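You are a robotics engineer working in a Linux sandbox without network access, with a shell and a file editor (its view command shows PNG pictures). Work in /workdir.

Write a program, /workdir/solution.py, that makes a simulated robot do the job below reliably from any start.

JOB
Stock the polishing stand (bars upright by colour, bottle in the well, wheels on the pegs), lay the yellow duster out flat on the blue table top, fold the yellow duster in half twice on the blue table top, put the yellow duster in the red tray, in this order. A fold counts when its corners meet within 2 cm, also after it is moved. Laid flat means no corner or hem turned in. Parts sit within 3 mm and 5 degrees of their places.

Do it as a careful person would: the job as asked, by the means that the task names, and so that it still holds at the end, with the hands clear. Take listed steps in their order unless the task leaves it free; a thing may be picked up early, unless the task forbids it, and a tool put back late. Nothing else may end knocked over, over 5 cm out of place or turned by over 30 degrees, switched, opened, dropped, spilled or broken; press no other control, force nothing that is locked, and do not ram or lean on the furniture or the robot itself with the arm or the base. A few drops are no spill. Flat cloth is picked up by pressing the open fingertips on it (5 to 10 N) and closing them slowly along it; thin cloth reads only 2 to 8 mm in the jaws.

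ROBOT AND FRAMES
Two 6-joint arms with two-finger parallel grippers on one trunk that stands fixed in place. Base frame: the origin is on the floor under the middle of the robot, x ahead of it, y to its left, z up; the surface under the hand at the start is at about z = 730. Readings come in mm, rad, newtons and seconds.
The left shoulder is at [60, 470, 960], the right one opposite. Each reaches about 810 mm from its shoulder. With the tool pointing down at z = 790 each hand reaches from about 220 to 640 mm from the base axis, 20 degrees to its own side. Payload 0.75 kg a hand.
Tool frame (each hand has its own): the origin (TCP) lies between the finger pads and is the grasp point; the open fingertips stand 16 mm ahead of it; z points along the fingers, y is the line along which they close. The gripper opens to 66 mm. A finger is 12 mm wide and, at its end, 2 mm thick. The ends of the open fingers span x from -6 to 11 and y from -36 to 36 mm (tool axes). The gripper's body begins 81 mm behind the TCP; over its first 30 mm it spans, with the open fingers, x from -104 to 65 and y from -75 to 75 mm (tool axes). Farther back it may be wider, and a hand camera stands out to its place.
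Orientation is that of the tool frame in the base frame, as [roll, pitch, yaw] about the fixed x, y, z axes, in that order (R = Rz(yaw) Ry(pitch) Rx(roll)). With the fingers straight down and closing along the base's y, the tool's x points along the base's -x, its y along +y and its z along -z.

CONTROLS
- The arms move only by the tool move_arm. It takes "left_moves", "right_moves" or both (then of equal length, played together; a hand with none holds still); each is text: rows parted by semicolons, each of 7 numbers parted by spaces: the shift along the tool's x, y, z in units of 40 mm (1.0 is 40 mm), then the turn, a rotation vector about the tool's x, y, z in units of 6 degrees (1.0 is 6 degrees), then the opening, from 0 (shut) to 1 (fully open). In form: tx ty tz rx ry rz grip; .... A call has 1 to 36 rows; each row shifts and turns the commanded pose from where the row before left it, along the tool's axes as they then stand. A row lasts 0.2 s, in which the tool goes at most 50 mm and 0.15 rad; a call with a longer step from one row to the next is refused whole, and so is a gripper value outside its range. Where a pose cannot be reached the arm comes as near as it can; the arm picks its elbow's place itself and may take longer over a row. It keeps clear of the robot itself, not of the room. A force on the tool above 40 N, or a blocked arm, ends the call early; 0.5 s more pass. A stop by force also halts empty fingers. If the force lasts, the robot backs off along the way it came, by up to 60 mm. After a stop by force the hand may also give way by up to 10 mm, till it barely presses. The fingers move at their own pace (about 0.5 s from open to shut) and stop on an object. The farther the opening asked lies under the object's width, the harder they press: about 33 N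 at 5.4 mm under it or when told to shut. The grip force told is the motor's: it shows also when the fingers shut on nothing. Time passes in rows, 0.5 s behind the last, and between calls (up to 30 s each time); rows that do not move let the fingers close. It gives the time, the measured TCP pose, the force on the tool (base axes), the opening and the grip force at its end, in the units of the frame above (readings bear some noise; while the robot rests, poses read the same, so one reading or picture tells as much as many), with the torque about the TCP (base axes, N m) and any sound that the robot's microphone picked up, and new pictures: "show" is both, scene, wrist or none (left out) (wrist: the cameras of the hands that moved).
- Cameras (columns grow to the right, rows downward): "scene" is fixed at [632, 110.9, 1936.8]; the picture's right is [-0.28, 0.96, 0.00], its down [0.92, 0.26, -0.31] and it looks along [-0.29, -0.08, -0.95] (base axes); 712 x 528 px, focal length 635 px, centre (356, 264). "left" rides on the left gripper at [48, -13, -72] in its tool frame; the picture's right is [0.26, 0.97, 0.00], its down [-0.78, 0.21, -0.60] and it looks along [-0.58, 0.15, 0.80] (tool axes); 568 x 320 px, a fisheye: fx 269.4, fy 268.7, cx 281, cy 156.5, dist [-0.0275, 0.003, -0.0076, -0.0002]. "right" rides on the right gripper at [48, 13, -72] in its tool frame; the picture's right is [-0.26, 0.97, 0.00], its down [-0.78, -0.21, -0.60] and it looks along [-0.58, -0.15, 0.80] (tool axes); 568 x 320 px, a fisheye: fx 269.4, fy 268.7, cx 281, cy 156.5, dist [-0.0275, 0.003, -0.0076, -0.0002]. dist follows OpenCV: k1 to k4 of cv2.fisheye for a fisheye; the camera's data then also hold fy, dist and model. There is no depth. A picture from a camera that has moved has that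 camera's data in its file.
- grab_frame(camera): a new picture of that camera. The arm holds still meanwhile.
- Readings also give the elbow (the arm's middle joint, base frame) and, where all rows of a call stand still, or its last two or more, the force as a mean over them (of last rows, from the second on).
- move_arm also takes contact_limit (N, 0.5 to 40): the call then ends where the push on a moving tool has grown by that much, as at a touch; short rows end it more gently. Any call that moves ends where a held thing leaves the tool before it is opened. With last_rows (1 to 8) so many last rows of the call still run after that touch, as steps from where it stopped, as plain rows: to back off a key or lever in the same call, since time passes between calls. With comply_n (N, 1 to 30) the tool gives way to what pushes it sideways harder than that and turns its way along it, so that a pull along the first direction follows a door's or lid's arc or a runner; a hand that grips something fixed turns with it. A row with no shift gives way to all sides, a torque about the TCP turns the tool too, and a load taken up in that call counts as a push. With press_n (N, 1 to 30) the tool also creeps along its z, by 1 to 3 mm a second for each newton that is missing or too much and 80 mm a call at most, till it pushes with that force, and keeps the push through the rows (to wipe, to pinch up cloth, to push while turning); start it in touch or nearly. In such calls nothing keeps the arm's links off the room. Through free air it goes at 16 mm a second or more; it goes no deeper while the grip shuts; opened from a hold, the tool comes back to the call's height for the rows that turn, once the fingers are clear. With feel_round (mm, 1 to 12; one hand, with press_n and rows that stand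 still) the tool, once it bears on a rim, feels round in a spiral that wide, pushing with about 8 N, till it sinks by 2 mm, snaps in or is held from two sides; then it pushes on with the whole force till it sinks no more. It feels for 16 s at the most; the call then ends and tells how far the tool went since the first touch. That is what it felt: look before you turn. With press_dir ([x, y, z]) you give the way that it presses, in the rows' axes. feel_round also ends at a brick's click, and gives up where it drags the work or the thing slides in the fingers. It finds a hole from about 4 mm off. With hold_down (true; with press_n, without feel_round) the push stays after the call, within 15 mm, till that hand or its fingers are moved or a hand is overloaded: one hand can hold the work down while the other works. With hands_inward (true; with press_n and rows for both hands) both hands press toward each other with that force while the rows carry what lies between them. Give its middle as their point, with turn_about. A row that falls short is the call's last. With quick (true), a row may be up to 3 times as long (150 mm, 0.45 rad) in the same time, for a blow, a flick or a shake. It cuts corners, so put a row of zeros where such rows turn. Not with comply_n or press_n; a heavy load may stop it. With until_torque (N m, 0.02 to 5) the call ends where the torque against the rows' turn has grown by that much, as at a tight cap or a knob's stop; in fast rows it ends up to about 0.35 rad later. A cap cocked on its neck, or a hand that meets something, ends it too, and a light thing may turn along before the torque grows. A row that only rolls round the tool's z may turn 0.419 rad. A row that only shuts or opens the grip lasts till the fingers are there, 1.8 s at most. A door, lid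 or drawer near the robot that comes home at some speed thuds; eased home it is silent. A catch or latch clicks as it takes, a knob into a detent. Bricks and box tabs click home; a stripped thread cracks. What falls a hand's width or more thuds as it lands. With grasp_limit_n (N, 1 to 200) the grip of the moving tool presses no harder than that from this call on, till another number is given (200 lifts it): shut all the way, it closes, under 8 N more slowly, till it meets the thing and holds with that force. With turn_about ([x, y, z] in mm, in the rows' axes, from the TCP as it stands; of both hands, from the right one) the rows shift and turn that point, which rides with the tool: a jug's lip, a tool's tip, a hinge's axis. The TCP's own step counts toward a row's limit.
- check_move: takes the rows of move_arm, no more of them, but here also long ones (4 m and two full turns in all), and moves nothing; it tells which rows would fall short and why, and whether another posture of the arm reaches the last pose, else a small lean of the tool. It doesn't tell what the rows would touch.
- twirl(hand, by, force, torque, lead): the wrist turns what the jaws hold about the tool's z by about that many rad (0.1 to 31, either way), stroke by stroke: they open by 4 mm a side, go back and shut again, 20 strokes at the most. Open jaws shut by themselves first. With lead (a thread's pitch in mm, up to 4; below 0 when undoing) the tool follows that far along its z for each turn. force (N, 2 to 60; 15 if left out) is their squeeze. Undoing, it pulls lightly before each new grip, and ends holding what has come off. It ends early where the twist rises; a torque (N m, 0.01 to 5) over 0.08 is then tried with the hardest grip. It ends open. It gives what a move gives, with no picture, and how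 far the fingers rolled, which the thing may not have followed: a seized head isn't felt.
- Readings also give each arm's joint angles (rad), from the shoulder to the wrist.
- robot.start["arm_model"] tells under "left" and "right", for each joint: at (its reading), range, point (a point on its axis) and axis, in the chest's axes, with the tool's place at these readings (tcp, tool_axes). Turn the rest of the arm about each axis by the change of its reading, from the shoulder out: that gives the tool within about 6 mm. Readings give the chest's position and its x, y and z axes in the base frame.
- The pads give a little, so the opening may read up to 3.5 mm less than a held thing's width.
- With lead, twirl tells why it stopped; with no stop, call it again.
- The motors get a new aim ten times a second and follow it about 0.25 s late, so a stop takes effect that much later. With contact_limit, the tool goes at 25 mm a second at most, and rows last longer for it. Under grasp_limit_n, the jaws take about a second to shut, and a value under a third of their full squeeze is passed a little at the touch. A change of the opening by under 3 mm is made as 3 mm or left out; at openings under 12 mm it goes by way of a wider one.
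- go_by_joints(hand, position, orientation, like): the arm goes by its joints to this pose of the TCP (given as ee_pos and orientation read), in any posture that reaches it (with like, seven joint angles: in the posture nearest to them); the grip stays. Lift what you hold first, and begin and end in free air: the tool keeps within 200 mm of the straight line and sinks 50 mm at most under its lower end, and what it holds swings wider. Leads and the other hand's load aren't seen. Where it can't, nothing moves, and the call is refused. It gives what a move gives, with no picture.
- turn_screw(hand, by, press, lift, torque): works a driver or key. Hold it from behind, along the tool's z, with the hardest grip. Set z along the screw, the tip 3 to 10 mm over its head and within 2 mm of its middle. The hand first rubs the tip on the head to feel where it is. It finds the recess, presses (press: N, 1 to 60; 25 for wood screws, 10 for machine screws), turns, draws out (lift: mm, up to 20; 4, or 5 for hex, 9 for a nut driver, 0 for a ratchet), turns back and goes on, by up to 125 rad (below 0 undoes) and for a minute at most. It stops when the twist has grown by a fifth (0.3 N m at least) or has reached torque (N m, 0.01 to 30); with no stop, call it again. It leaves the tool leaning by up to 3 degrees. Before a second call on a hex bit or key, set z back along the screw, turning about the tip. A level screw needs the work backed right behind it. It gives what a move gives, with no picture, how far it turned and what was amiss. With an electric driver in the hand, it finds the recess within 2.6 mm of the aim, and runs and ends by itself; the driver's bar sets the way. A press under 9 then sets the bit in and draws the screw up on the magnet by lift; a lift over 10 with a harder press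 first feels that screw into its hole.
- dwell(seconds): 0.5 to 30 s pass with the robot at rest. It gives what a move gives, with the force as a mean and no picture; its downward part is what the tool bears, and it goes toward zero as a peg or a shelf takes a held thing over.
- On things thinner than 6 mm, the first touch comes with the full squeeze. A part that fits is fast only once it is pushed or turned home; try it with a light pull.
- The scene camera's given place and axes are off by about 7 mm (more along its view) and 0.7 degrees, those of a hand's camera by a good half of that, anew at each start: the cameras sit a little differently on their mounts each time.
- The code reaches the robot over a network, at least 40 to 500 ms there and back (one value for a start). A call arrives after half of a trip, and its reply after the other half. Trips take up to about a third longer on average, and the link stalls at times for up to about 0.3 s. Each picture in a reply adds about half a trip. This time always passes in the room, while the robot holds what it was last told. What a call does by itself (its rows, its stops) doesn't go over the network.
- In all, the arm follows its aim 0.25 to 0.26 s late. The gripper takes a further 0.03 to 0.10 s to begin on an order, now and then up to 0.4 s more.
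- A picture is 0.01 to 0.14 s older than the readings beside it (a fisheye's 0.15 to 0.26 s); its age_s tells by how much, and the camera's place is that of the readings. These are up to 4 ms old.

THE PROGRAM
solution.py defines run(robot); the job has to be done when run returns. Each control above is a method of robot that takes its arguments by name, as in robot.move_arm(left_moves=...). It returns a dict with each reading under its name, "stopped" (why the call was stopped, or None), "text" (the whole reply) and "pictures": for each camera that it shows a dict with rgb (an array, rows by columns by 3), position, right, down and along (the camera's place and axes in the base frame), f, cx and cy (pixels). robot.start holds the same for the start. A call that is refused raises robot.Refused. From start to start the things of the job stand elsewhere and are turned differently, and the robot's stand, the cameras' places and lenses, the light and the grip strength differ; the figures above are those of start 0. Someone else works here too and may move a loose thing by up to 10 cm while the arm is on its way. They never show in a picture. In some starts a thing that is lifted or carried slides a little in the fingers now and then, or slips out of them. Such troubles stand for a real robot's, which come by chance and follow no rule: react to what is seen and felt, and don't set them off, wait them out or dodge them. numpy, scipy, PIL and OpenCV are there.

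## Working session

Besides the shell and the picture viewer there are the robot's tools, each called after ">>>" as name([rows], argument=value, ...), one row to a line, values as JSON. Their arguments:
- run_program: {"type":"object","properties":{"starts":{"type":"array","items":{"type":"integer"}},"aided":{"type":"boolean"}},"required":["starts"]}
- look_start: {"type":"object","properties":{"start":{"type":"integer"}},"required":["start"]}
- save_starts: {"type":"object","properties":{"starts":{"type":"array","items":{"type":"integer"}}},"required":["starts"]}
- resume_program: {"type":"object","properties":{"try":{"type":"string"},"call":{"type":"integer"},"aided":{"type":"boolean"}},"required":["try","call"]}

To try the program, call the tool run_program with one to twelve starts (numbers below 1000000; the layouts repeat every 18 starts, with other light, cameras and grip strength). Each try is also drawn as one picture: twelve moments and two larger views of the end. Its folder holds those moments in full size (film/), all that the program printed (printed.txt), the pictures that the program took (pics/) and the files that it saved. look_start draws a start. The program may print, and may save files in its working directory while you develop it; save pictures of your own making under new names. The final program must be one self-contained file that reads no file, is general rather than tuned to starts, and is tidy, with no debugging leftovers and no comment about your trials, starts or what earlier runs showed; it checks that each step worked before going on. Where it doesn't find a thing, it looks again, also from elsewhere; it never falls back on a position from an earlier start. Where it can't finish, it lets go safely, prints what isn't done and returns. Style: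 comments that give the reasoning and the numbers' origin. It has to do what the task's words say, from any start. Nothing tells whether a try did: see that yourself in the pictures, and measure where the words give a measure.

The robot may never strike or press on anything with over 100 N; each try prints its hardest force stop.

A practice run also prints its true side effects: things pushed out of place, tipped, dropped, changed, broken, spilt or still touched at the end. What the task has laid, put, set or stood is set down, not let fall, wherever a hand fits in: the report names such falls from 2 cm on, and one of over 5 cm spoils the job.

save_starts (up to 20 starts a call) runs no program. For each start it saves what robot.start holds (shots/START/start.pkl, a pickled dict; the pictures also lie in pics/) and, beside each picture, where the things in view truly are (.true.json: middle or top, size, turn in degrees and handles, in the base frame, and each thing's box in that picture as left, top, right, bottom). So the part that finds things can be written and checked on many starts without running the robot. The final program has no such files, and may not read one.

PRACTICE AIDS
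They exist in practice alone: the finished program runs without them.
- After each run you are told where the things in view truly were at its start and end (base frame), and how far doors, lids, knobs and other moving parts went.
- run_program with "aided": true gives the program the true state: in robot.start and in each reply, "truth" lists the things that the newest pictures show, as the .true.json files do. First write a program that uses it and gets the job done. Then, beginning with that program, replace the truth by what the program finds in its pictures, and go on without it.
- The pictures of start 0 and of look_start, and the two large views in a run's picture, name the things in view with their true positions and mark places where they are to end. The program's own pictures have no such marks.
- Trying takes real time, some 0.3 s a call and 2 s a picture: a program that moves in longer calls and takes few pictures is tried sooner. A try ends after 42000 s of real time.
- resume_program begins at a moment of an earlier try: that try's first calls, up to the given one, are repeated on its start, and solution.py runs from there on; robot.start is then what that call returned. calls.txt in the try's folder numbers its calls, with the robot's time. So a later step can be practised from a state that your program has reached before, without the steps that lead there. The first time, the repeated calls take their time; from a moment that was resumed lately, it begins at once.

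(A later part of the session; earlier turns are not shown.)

```bash
cd /workdir && ls && wc -l src/*.py
```

```text
__pycache__
b.sh
build.py
dev
kin0.py
mont.py
pics
runs
shots
solution.py
src
src_old1
src_old2
src_old3
src_old4
start0
v
zoom.py
   102 src/00_head.py
   218 src/10_arm.py
   220 src/20_vision.py
   301 src/30_world.py
   216 src/40_parts.py
    78 src/45_room.py
   320 src/50_stock.py
   187 src/55_cloth.py
   225 src/60_hands.py
   245 src/70_duster.py
    65 src/80_fold.py
  2177 total
```

View /workdir/v/a.png

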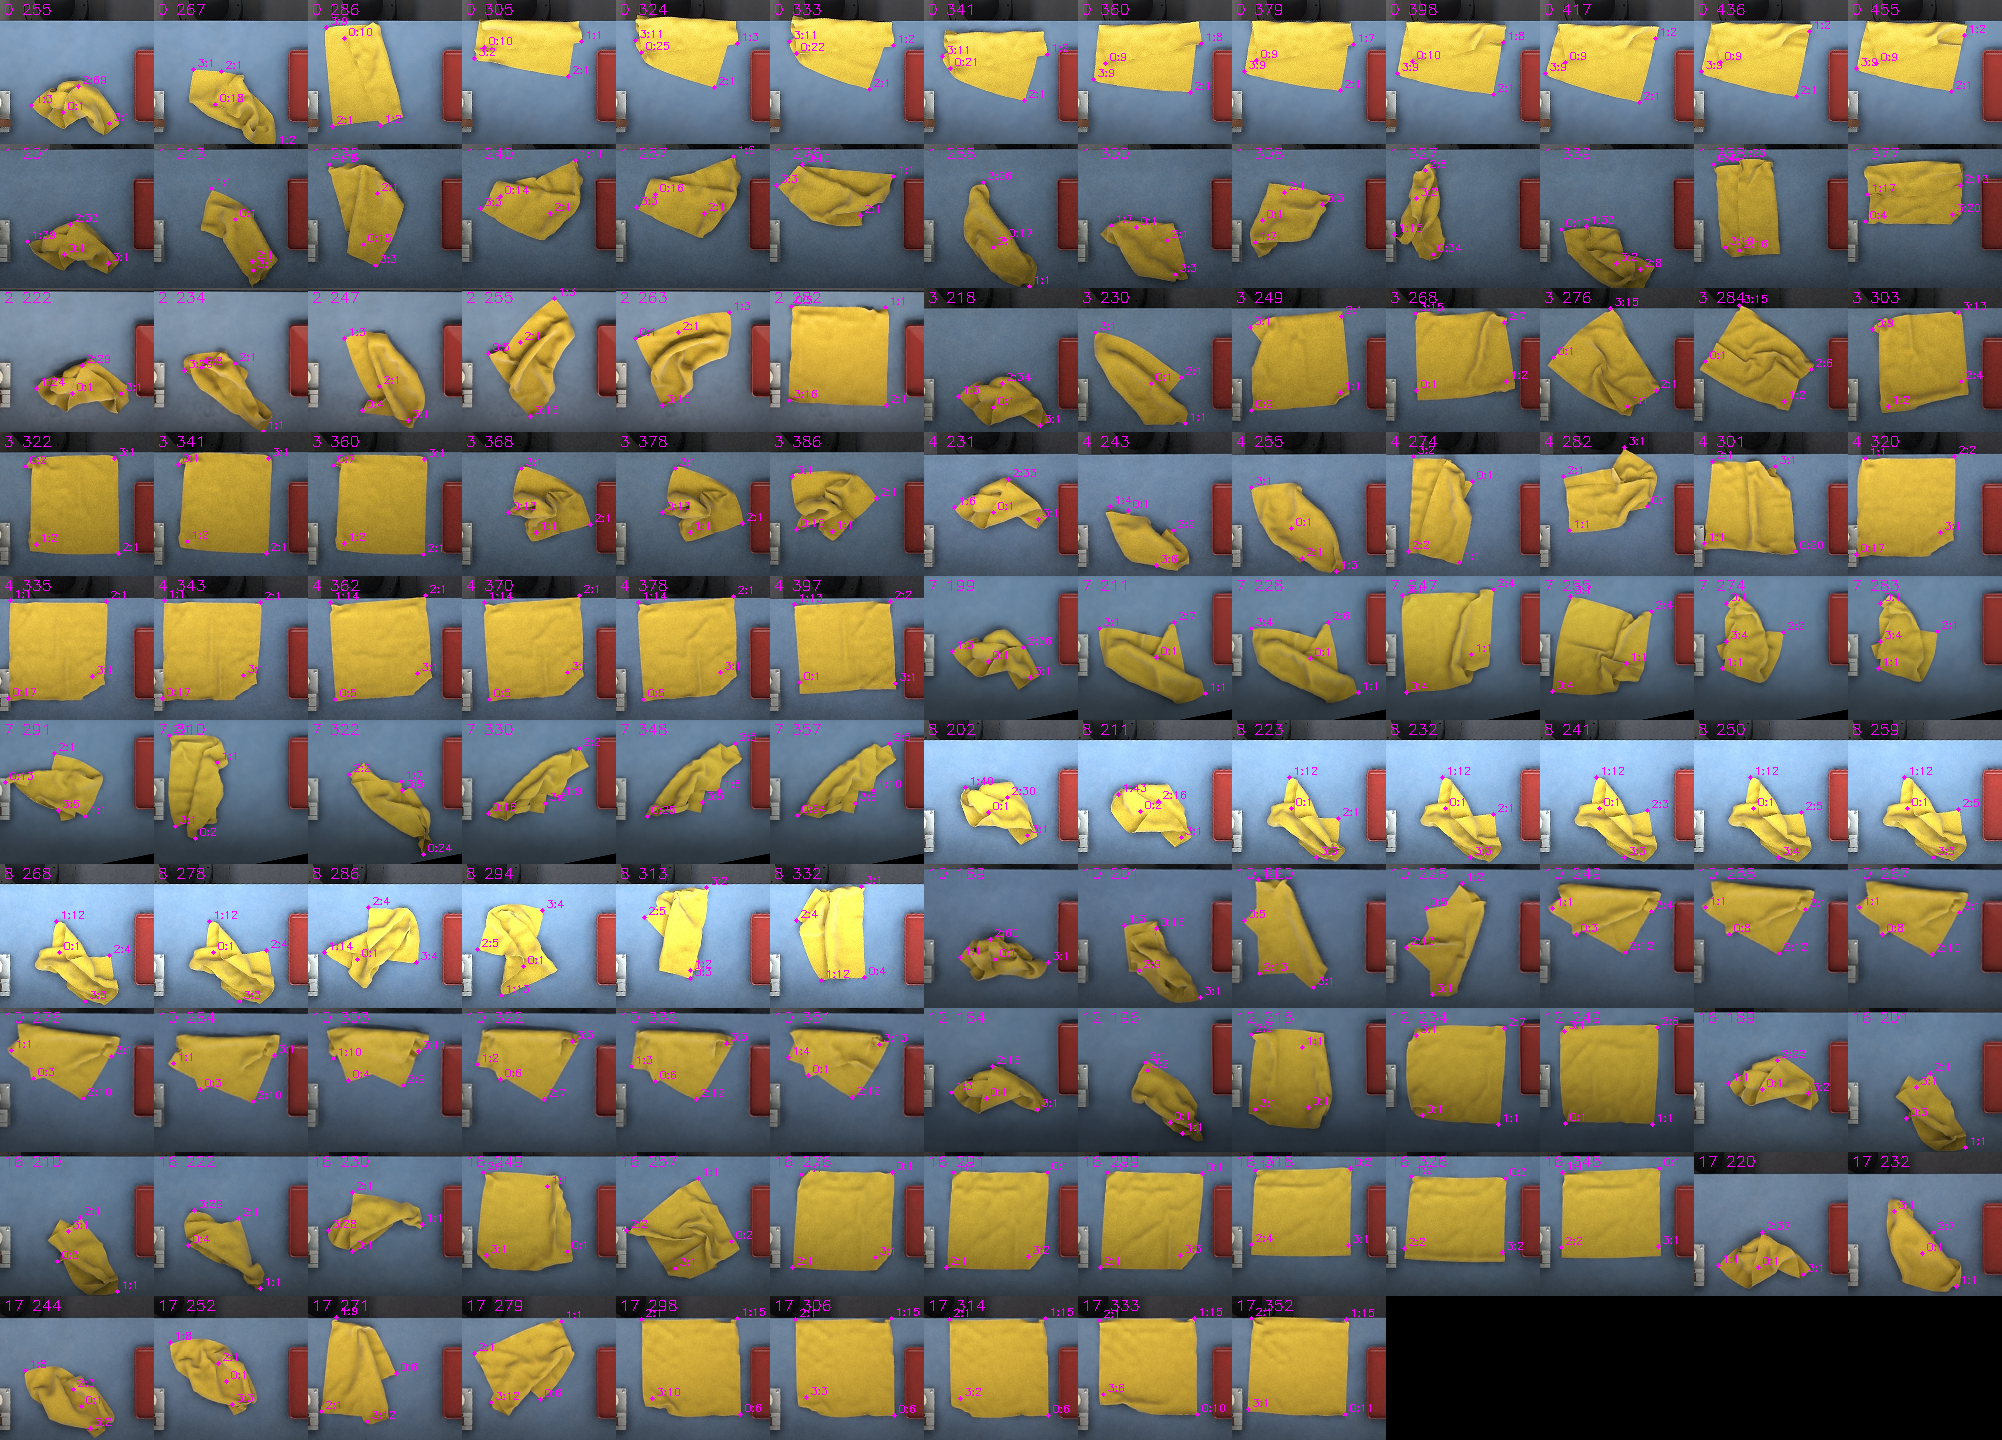

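```bash
cd /workdir && cat src/00_head.py src/10_arm.py
```

```text
"""Stock the polishing stand, spread the duster, fold it twice and put it in the tray.

Lengths are mm, angles rad, poses in the base frame unless a name says otherwise.
"""
import itertools

import cv2
import numpy as np
from scipy.ndimage import gaussian_filter1d, map_coordinates
from scipy.optimize import least_squares
from scipy.spatial.transform import Rotation

TABLE_Z = 730.0
TABLE_HALF = np.array([240.0, 500.0])
PLATFORM_X, PLATFORM_Z = 182.0, 836.0   # front edge and top of the slab that carries the arms
TIP = 16.0                              # the fingertips stand this far ahead of the TCP
FULL_OPEN = 66.0
UP = np.array([0.0, 0.0, 1.0])
DOWN = np.diag([-1.0, 1.0, -1.0])       # fingers down, closing along y, hand camera on the robot's side
DEG = np.pi / 180


class Failed(Exception):
    """A step could not be done."""


def rot_z(angle):
    c, s = np.cos(angle), np.sin(angle)
    return np.array([[c, -s, 0.0], [s, c, 0.0], [0.0, 0.0, 1.0]])


def rot_y(angle):
    c, s = np.cos(angle), np.sin(angle)
    return np.array([[c, 0.0, s], [0.0, 1.0, 0.0], [-s, 0.0, c]])


def rot(vector):
    return cv2.Rodrigues(np.asarray(vector, float))[0]


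def rotvec(matrix):
    return Rotation.from_matrix(matrix).as_rotvec()


def wrap(angle, period=2 * np.pi):
    return (angle + period / 2) % period - period / 2


def unit(vector):
    return vector / (np.linalg.norm(vector, axis=-1, keepdims=True) + 1e-12)


def norm(vector):
    return np.linalg.norm(vector, axis=-1)


def at(xy, height):
    """The point that lies `height` over the table at xy."""
    return np.array([xy[0], xy[1], TABLE_Z + height])


def hand_turn(yaw, lean=0.0):
    """Tool axes with the jaws level: `lean` swings the fingers from straight down toward heading `yaw`."""
    return rot_z(yaw) @ rot_y(-lean) @ DOWN


class Pose:
    """A rigid placement; `a * b` chains two, `a(points)` carries points into the outer frame."""

    def __init__(self, p=(0.0, 0.0, 0.0), R=np.eye(3)):
        self.p, self.R = np.array(p, float), np.array(R, float)

    def __mul__(self, other):
        return Pose(self(other.p), self.R @ other.R)

    def __call__(self, points):
        return np.asarray(points, float) @ self.R.T + self.p

    def inv(self):
        return Pose(-self.R.T @ self.p, self.R.T)

    def moved(self, shift, turn=(0.0, 0.0, 0.0)):
        """Shifted, and turned about its own origin, along the outer axes."""
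        return Pose(self.p + shift, rot(turn) @ self.R)

    def raised(self, height):
        return Pose(self.p + height * UP, self.R)

    def backed(self, distance):
        """Drawn back along its own z."""
        return Pose(self.p - distance * self.R[:, 2], self.R)

    def toward(self, other, part):
        return self.moved(part * (other.p - self.p), part * rotvec(other.R @ self.R.T))

    @property
    def yaw(self):
        return np.arctan2(self.R[1, 0], self.R[0, 0])


def on_table(x, y, yaw=0.0):
    return Pose((x, y, TABLE_Z), rot_z(yaw))
# ---------------------------------------------------------------- arms

ROW_MM, ROW_RAD = 48.0, 0.145           # just under what a row may do


class Arm:
    """One arm. Its joint angles are taken in the right arm's sense and always with the elbow up."""

    def __init__(self, name, start):
        self.name = name
        model = start["arm_model"][name]
        points, chest = np.array(model["point"]), np.array([0.0, 0.0, start["chest position"][2]])
        upper = points[3] - points[1]
        self.shoulder = points[1] + chest
        self.upper, self.fore = norm(upper), norm(points[5] - points[3])
        self.hand = norm(np.array(model["tcp"]) - points[5])
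        self.crook = np.arctan2(norm(upper[:2]), upper[2]) - model["at"][1]
        ranges = np.delete(np.array(model["range"]), 2, axis=0)
        # Stay off the joints' ends, off the stretched elbow and off the straight wrist.
        self.low = np.maximum(ranges[:, 0] + 0.08, [-9, -9, self.crook + 0.27, -2.0, 0.2, -9])
        self.high = np.minimum(ranges[:, 1] - 0.06, [9, 9, 2.75, 2.0, 9, 9])
        self.offset = np.zeros(6)       # true joint angles less their readings, found by calibration
        self.side = np.zeros(6)         # the way each joint last moved, -1 to 1
        self.slack = np.zeros(3)        # how far the aim lies inside what the hand presses on
        self.aim_R = DOWN.copy()        # rows are given in the commanded axes; they start straight down
        self.opening = FULL_OPEN
        self.read(start)

    def read(self, reply):
        turn = Rotation.from_euler("xyz", reply[self.name + "_orientation"]).as_matrix()
        self.read_pose = Pose(reply[self.name + "_ee_pos"], turn)
        self.read_q = self.solve(self.read_pose)
        self.width = reply[self.name + "_width"]
        self.force = np.array(reply[self.name + "_contact_force"])

    @property
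    def q(self):
        return self.read_q + self.offset

    @property
    def pose(self):
        return self.forward(self.q)

    def joints_at(self, q):
        """Elbow and wrist."""
        heading = rot_z(q[0])
        elbow = self.shoulder + heading @ rot_y(q[1] + self.crook)[:, 2] * self.upper
        return elbow, elbow + heading @ rot_y(q[1] + q[2])[:, 2] * self.fore

    def forward(self, q):
        R = rot_z(q[0]) @ rot_y(q[1] + q[2]) @ rot_z(q[3]) @ rot_y(q[4]) @ rot_z(q[5])
        return Pose(self.joints_at(q)[1] + self.hand * R[:, 2], R)

    def solve(self, pose):
        """Joint angles for a tool pose; beyond its reach the arm comes out stretched."""
        w = pose.p - self.hand * pose.R[:, 2] - self.shoulder
        cos_bend = (w @ w - self.upper ** 2 - self.fore ** 2) / (2 * self.upper * self.fore)
        bend = np.arccos(np.clip(cos_bend, -1, 1))
        slope = np.arctan2(np.hypot(w[0], w[1]), w[2])
        slope -= np.arctan2(self.fore * np.sin(bend), self.upper + self.fore * np.cos(bend))
        heading = np.arctan2(w[1], w[0])
        M = (rot_z(heading) @ rot_y(slope + bend)).T @ pose.R
        return np.array([heading, slope - self.crook, bend + self.crook, np.arctan2(M[1, 2], M[0, 2]),
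                         np.arccos(np.clip(M[2, 2], -1, 1)), np.arctan2(M[2, 1], -M[2, 0])])

    def room(self, pose):
        """How far the joint nearest to its limit stays off it; below zero the pose is out of reach."""
        q = self.solve(pose)
        return min((q - self.low).min(), (self.high - q).min())

    def play(self, q):
        """How far friction leaves each joint behind its aim: half the gap between the step responses
        in the two directions. It grows with the load, so at the shoulder with the wrist's reach."""
        reach = norm((self.joints_at(q)[1] - self.shoulder)[:2])
        return np.array([2.2, 2.5 + 0.028 * reach, 4.0, 2.0, 2.0, 1.0]) * 1e-3

    def aims(self, path):
        """Poses to command so that the true hand runs through `path`, friction allowed for."""
        last, side = self.q, self.side.copy()
        poses, sides = [self.forward(self.read_q + self.play(last) * side).moved(self.slack)], [side]
        for pose in path:
            q = np.clip(self.solve(pose), self.low - 0.05, self.high + 0.05)
            side = np.clip(side + (q - last) / 1e-3, -1, 1)     # a step of 2 mrad counts as a reversal
            poses.append(self.forward(q - self.offset + self.play(q) * side))
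            sides.append(side)
            last = q
        return poses, sides

    def swing(self, goal, here=None, speed=34.0):
        """A path through free air: the TCP on a straight line, the wrist unwinding as its joints must."""
        here = here or self.pose
        q0, q1 = self.solve(here), self.solve(goal)

        def along(part):
            by_joints = self.forward(q0 + part * (q1 - q0))
            return Pose(here.p + part * (goal.p - here.p), by_joints.R)

        steps = [along(part) for part in np.linspace(0, 1, 9)]
        if min(self.room(pose) for pose in steps[1:-1]) < min(0.0, self.room(here)):
            def along(part):
                return self.forward(q0 + part * (q1 - q0))
            steps = [along(part) for part in np.linspace(0, 1, 9)]
        return [along(part) for part in eased(rows_needed(steps, speed))]


def rows_needed(poses, speed):
    pairs = list(zip(poses, poses[1:]))
    return max(sum(norm(b.p - a.p) for a, b in pairs) / speed,
               sum(norm(rotvec(b.R @ a.R.T)) for a, b in pairs) / 0.11)


def eased(rows):
    """Fractions of a way that takes `rows` rows at full speed, with a soft start and stop."""
    count = int(np.ceil(rows + (1.5 if rows > 1 else 0.5)))
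    index = np.arange(count) + 0.5
    pace = np.minimum(1.0, np.minimum(index, count - index) / 1.5)
    return np.cumsum(pace) / pace.sum()


def line(start, goal, speed=30.0):
    """A straight path, `speed` mm a row at the most."""
    return [start.toward(goal, part) for part in eased(rows_needed([start, goal], speed))]


def through(poses, speed=30.0):
    return [pose for a, b in zip(poses, poses[1:]) for pose in line(a, b, speed)]


class Mover:
    """Plays paths of true tool poses on the robot."""

    def __init__(self, robot):
        self.robot = robot
        self.left, self.right = Arm("left", robot.start), Arm("right", robot.start)
        self.arms = (self.left, self.right)

    def other(self, arm):
        return self.left if arm is self.right else self.right

    def play(self, paths, openings=None, pressing=False, **options):
        """Run {arm: poses}. `openings` gives an arm one width, or one for each pose.

        With `pressing` the path ends against something. Returns why the robot stopped, or None.
        """
        count = max(len(path) for path in paths.values())
        tracks = {}
        for arm, path in paths.items():
            widths = list(np.atleast_1d((openings or {}).get(arm, arm.opening)))
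            widths += widths[-1:] * (count - len(widths))
            tracks[arm] = (*arm.aims(list(path) + [path[-1]] * (count - len(path))), widths)
        rows = {arm: [] for arm in paths}
        for i in range(count):
            pieces = max(max(norm(aims[i + 1].p - aims[i].p) / ROW_MM,
                             norm(rotvec(aims[i + 1].R @ aims[i].R.T)) / ROW_RAD)
                         for aims, _, _ in tracks.values())
            pieces = int(pieces) + 1
            for arm, (aims, sides, widths) in tracks.items():
                step = ((aims[i + 1].p - aims[i].p) / pieces, rotvec(aims[i + 1].R @ aims[i].R.T) / pieces)
                rows[arm] += [(*step, widths[i], sides[i + 1])] * pieces
        stopped = None
        for first in range(0, len(next(iter(rows.values()))), 36):
            stopped = self.send({arm: rows[arm][first:first + 36] for arm in paths}, options)
            if stopped:
                break
        for arm, path in paths.items():
            short = path[-1].p[2] - arm.pose.p[2]
            arm.slack = min(0.0, short) * UP if pressing and not stopped else np.zeros(3)
        return stopped

    def send(self, rows, options):
        texts, turns = {}, {}
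        for arm, steps in rows.items():
            R, lines, turns[arm] = arm.aim_R, [], []
            for shift, turn, width, _ in steps:
                numbers = [*(R.T @ shift / 40), *(R.T @ turn / (6 * DEG)), np.clip(width / FULL_OPEN, 0, 1)]
                lines.append(" ".join("%.5f" % number for number in numbers))
                R = rot(turn) @ R
                turns[arm].append(R)
            texts[arm.name + "_moves"] = ";".join(lines)
        reply = self.robot.move_arm(**texts, **options)
        for arm in self.arms:
            arm.read(reply)
        for arm, steps in rows.items():
            done = -1
            if reply["stopped"]:
                words = reply["stopped"].replace(":", " ").replace(",", " ").split()
                numbers = [int(b) for a, b in zip(words, words[1:]) if a == "row" and b.isdigit()]
                done = min(numbers[0], len(steps)) - 1 if numbers else -1
            arm.aim_R, arm.opening, arm.side = turns[arm][done], steps[done][2], steps[done][3]
            if norm(rotvec(arm.aim_R @ arm.read_pose.R.T)) > 5 * DEG:
                arm.aim_R = arm.read_pose.R     # the robot has taken its aim back to where it stands
        return reply["stopped"]

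    def go(self, arm, *goals, speed=30.0, opening=None, **options):
        """Straight lines through the goals."""
        openings = None if opening is None else {arm: opening}
        return self.play({arm: through([arm.pose, *goals], speed)}, openings, **options)

    def hold_still(self, openings, rows=1, **options):
        """Rows without motion, in which the fingers go to {arm: width, or one width for each row}."""
        steps = {arm: [(np.zeros(3), np.zeros(3), width, arm.side) for width in np.resize(widths, rows)]
                 for arm, widths in openings.items()}
        return self.send(steps, options)

    def press(self, arm, force, way):
        """Creep straight down, by about `way` mm, till the hand pushes with `force`."""
        rows = min(36, int(max(0.0, way) / 3.2) + 4)        # through the air it creeps 16 mm a second
        self.play({arm: [arm.pose.raised(-1.5)] * rows}, pressing=True,
                  press_n=force, press_dir=list(arm.aim_R.T @ -UP))

    def settle(self, goals, within=1.2, tries=3):
        """Correct what friction has left between the hands and their goals."""
        for _ in range(tries):
            off = {arm: [goal] for arm, goal in goals.items()
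                   if norm((arm.pose.p - goal.p) * [1, 1, 0.5]) > within}
            if not off:
                return
            self.play(off)
```

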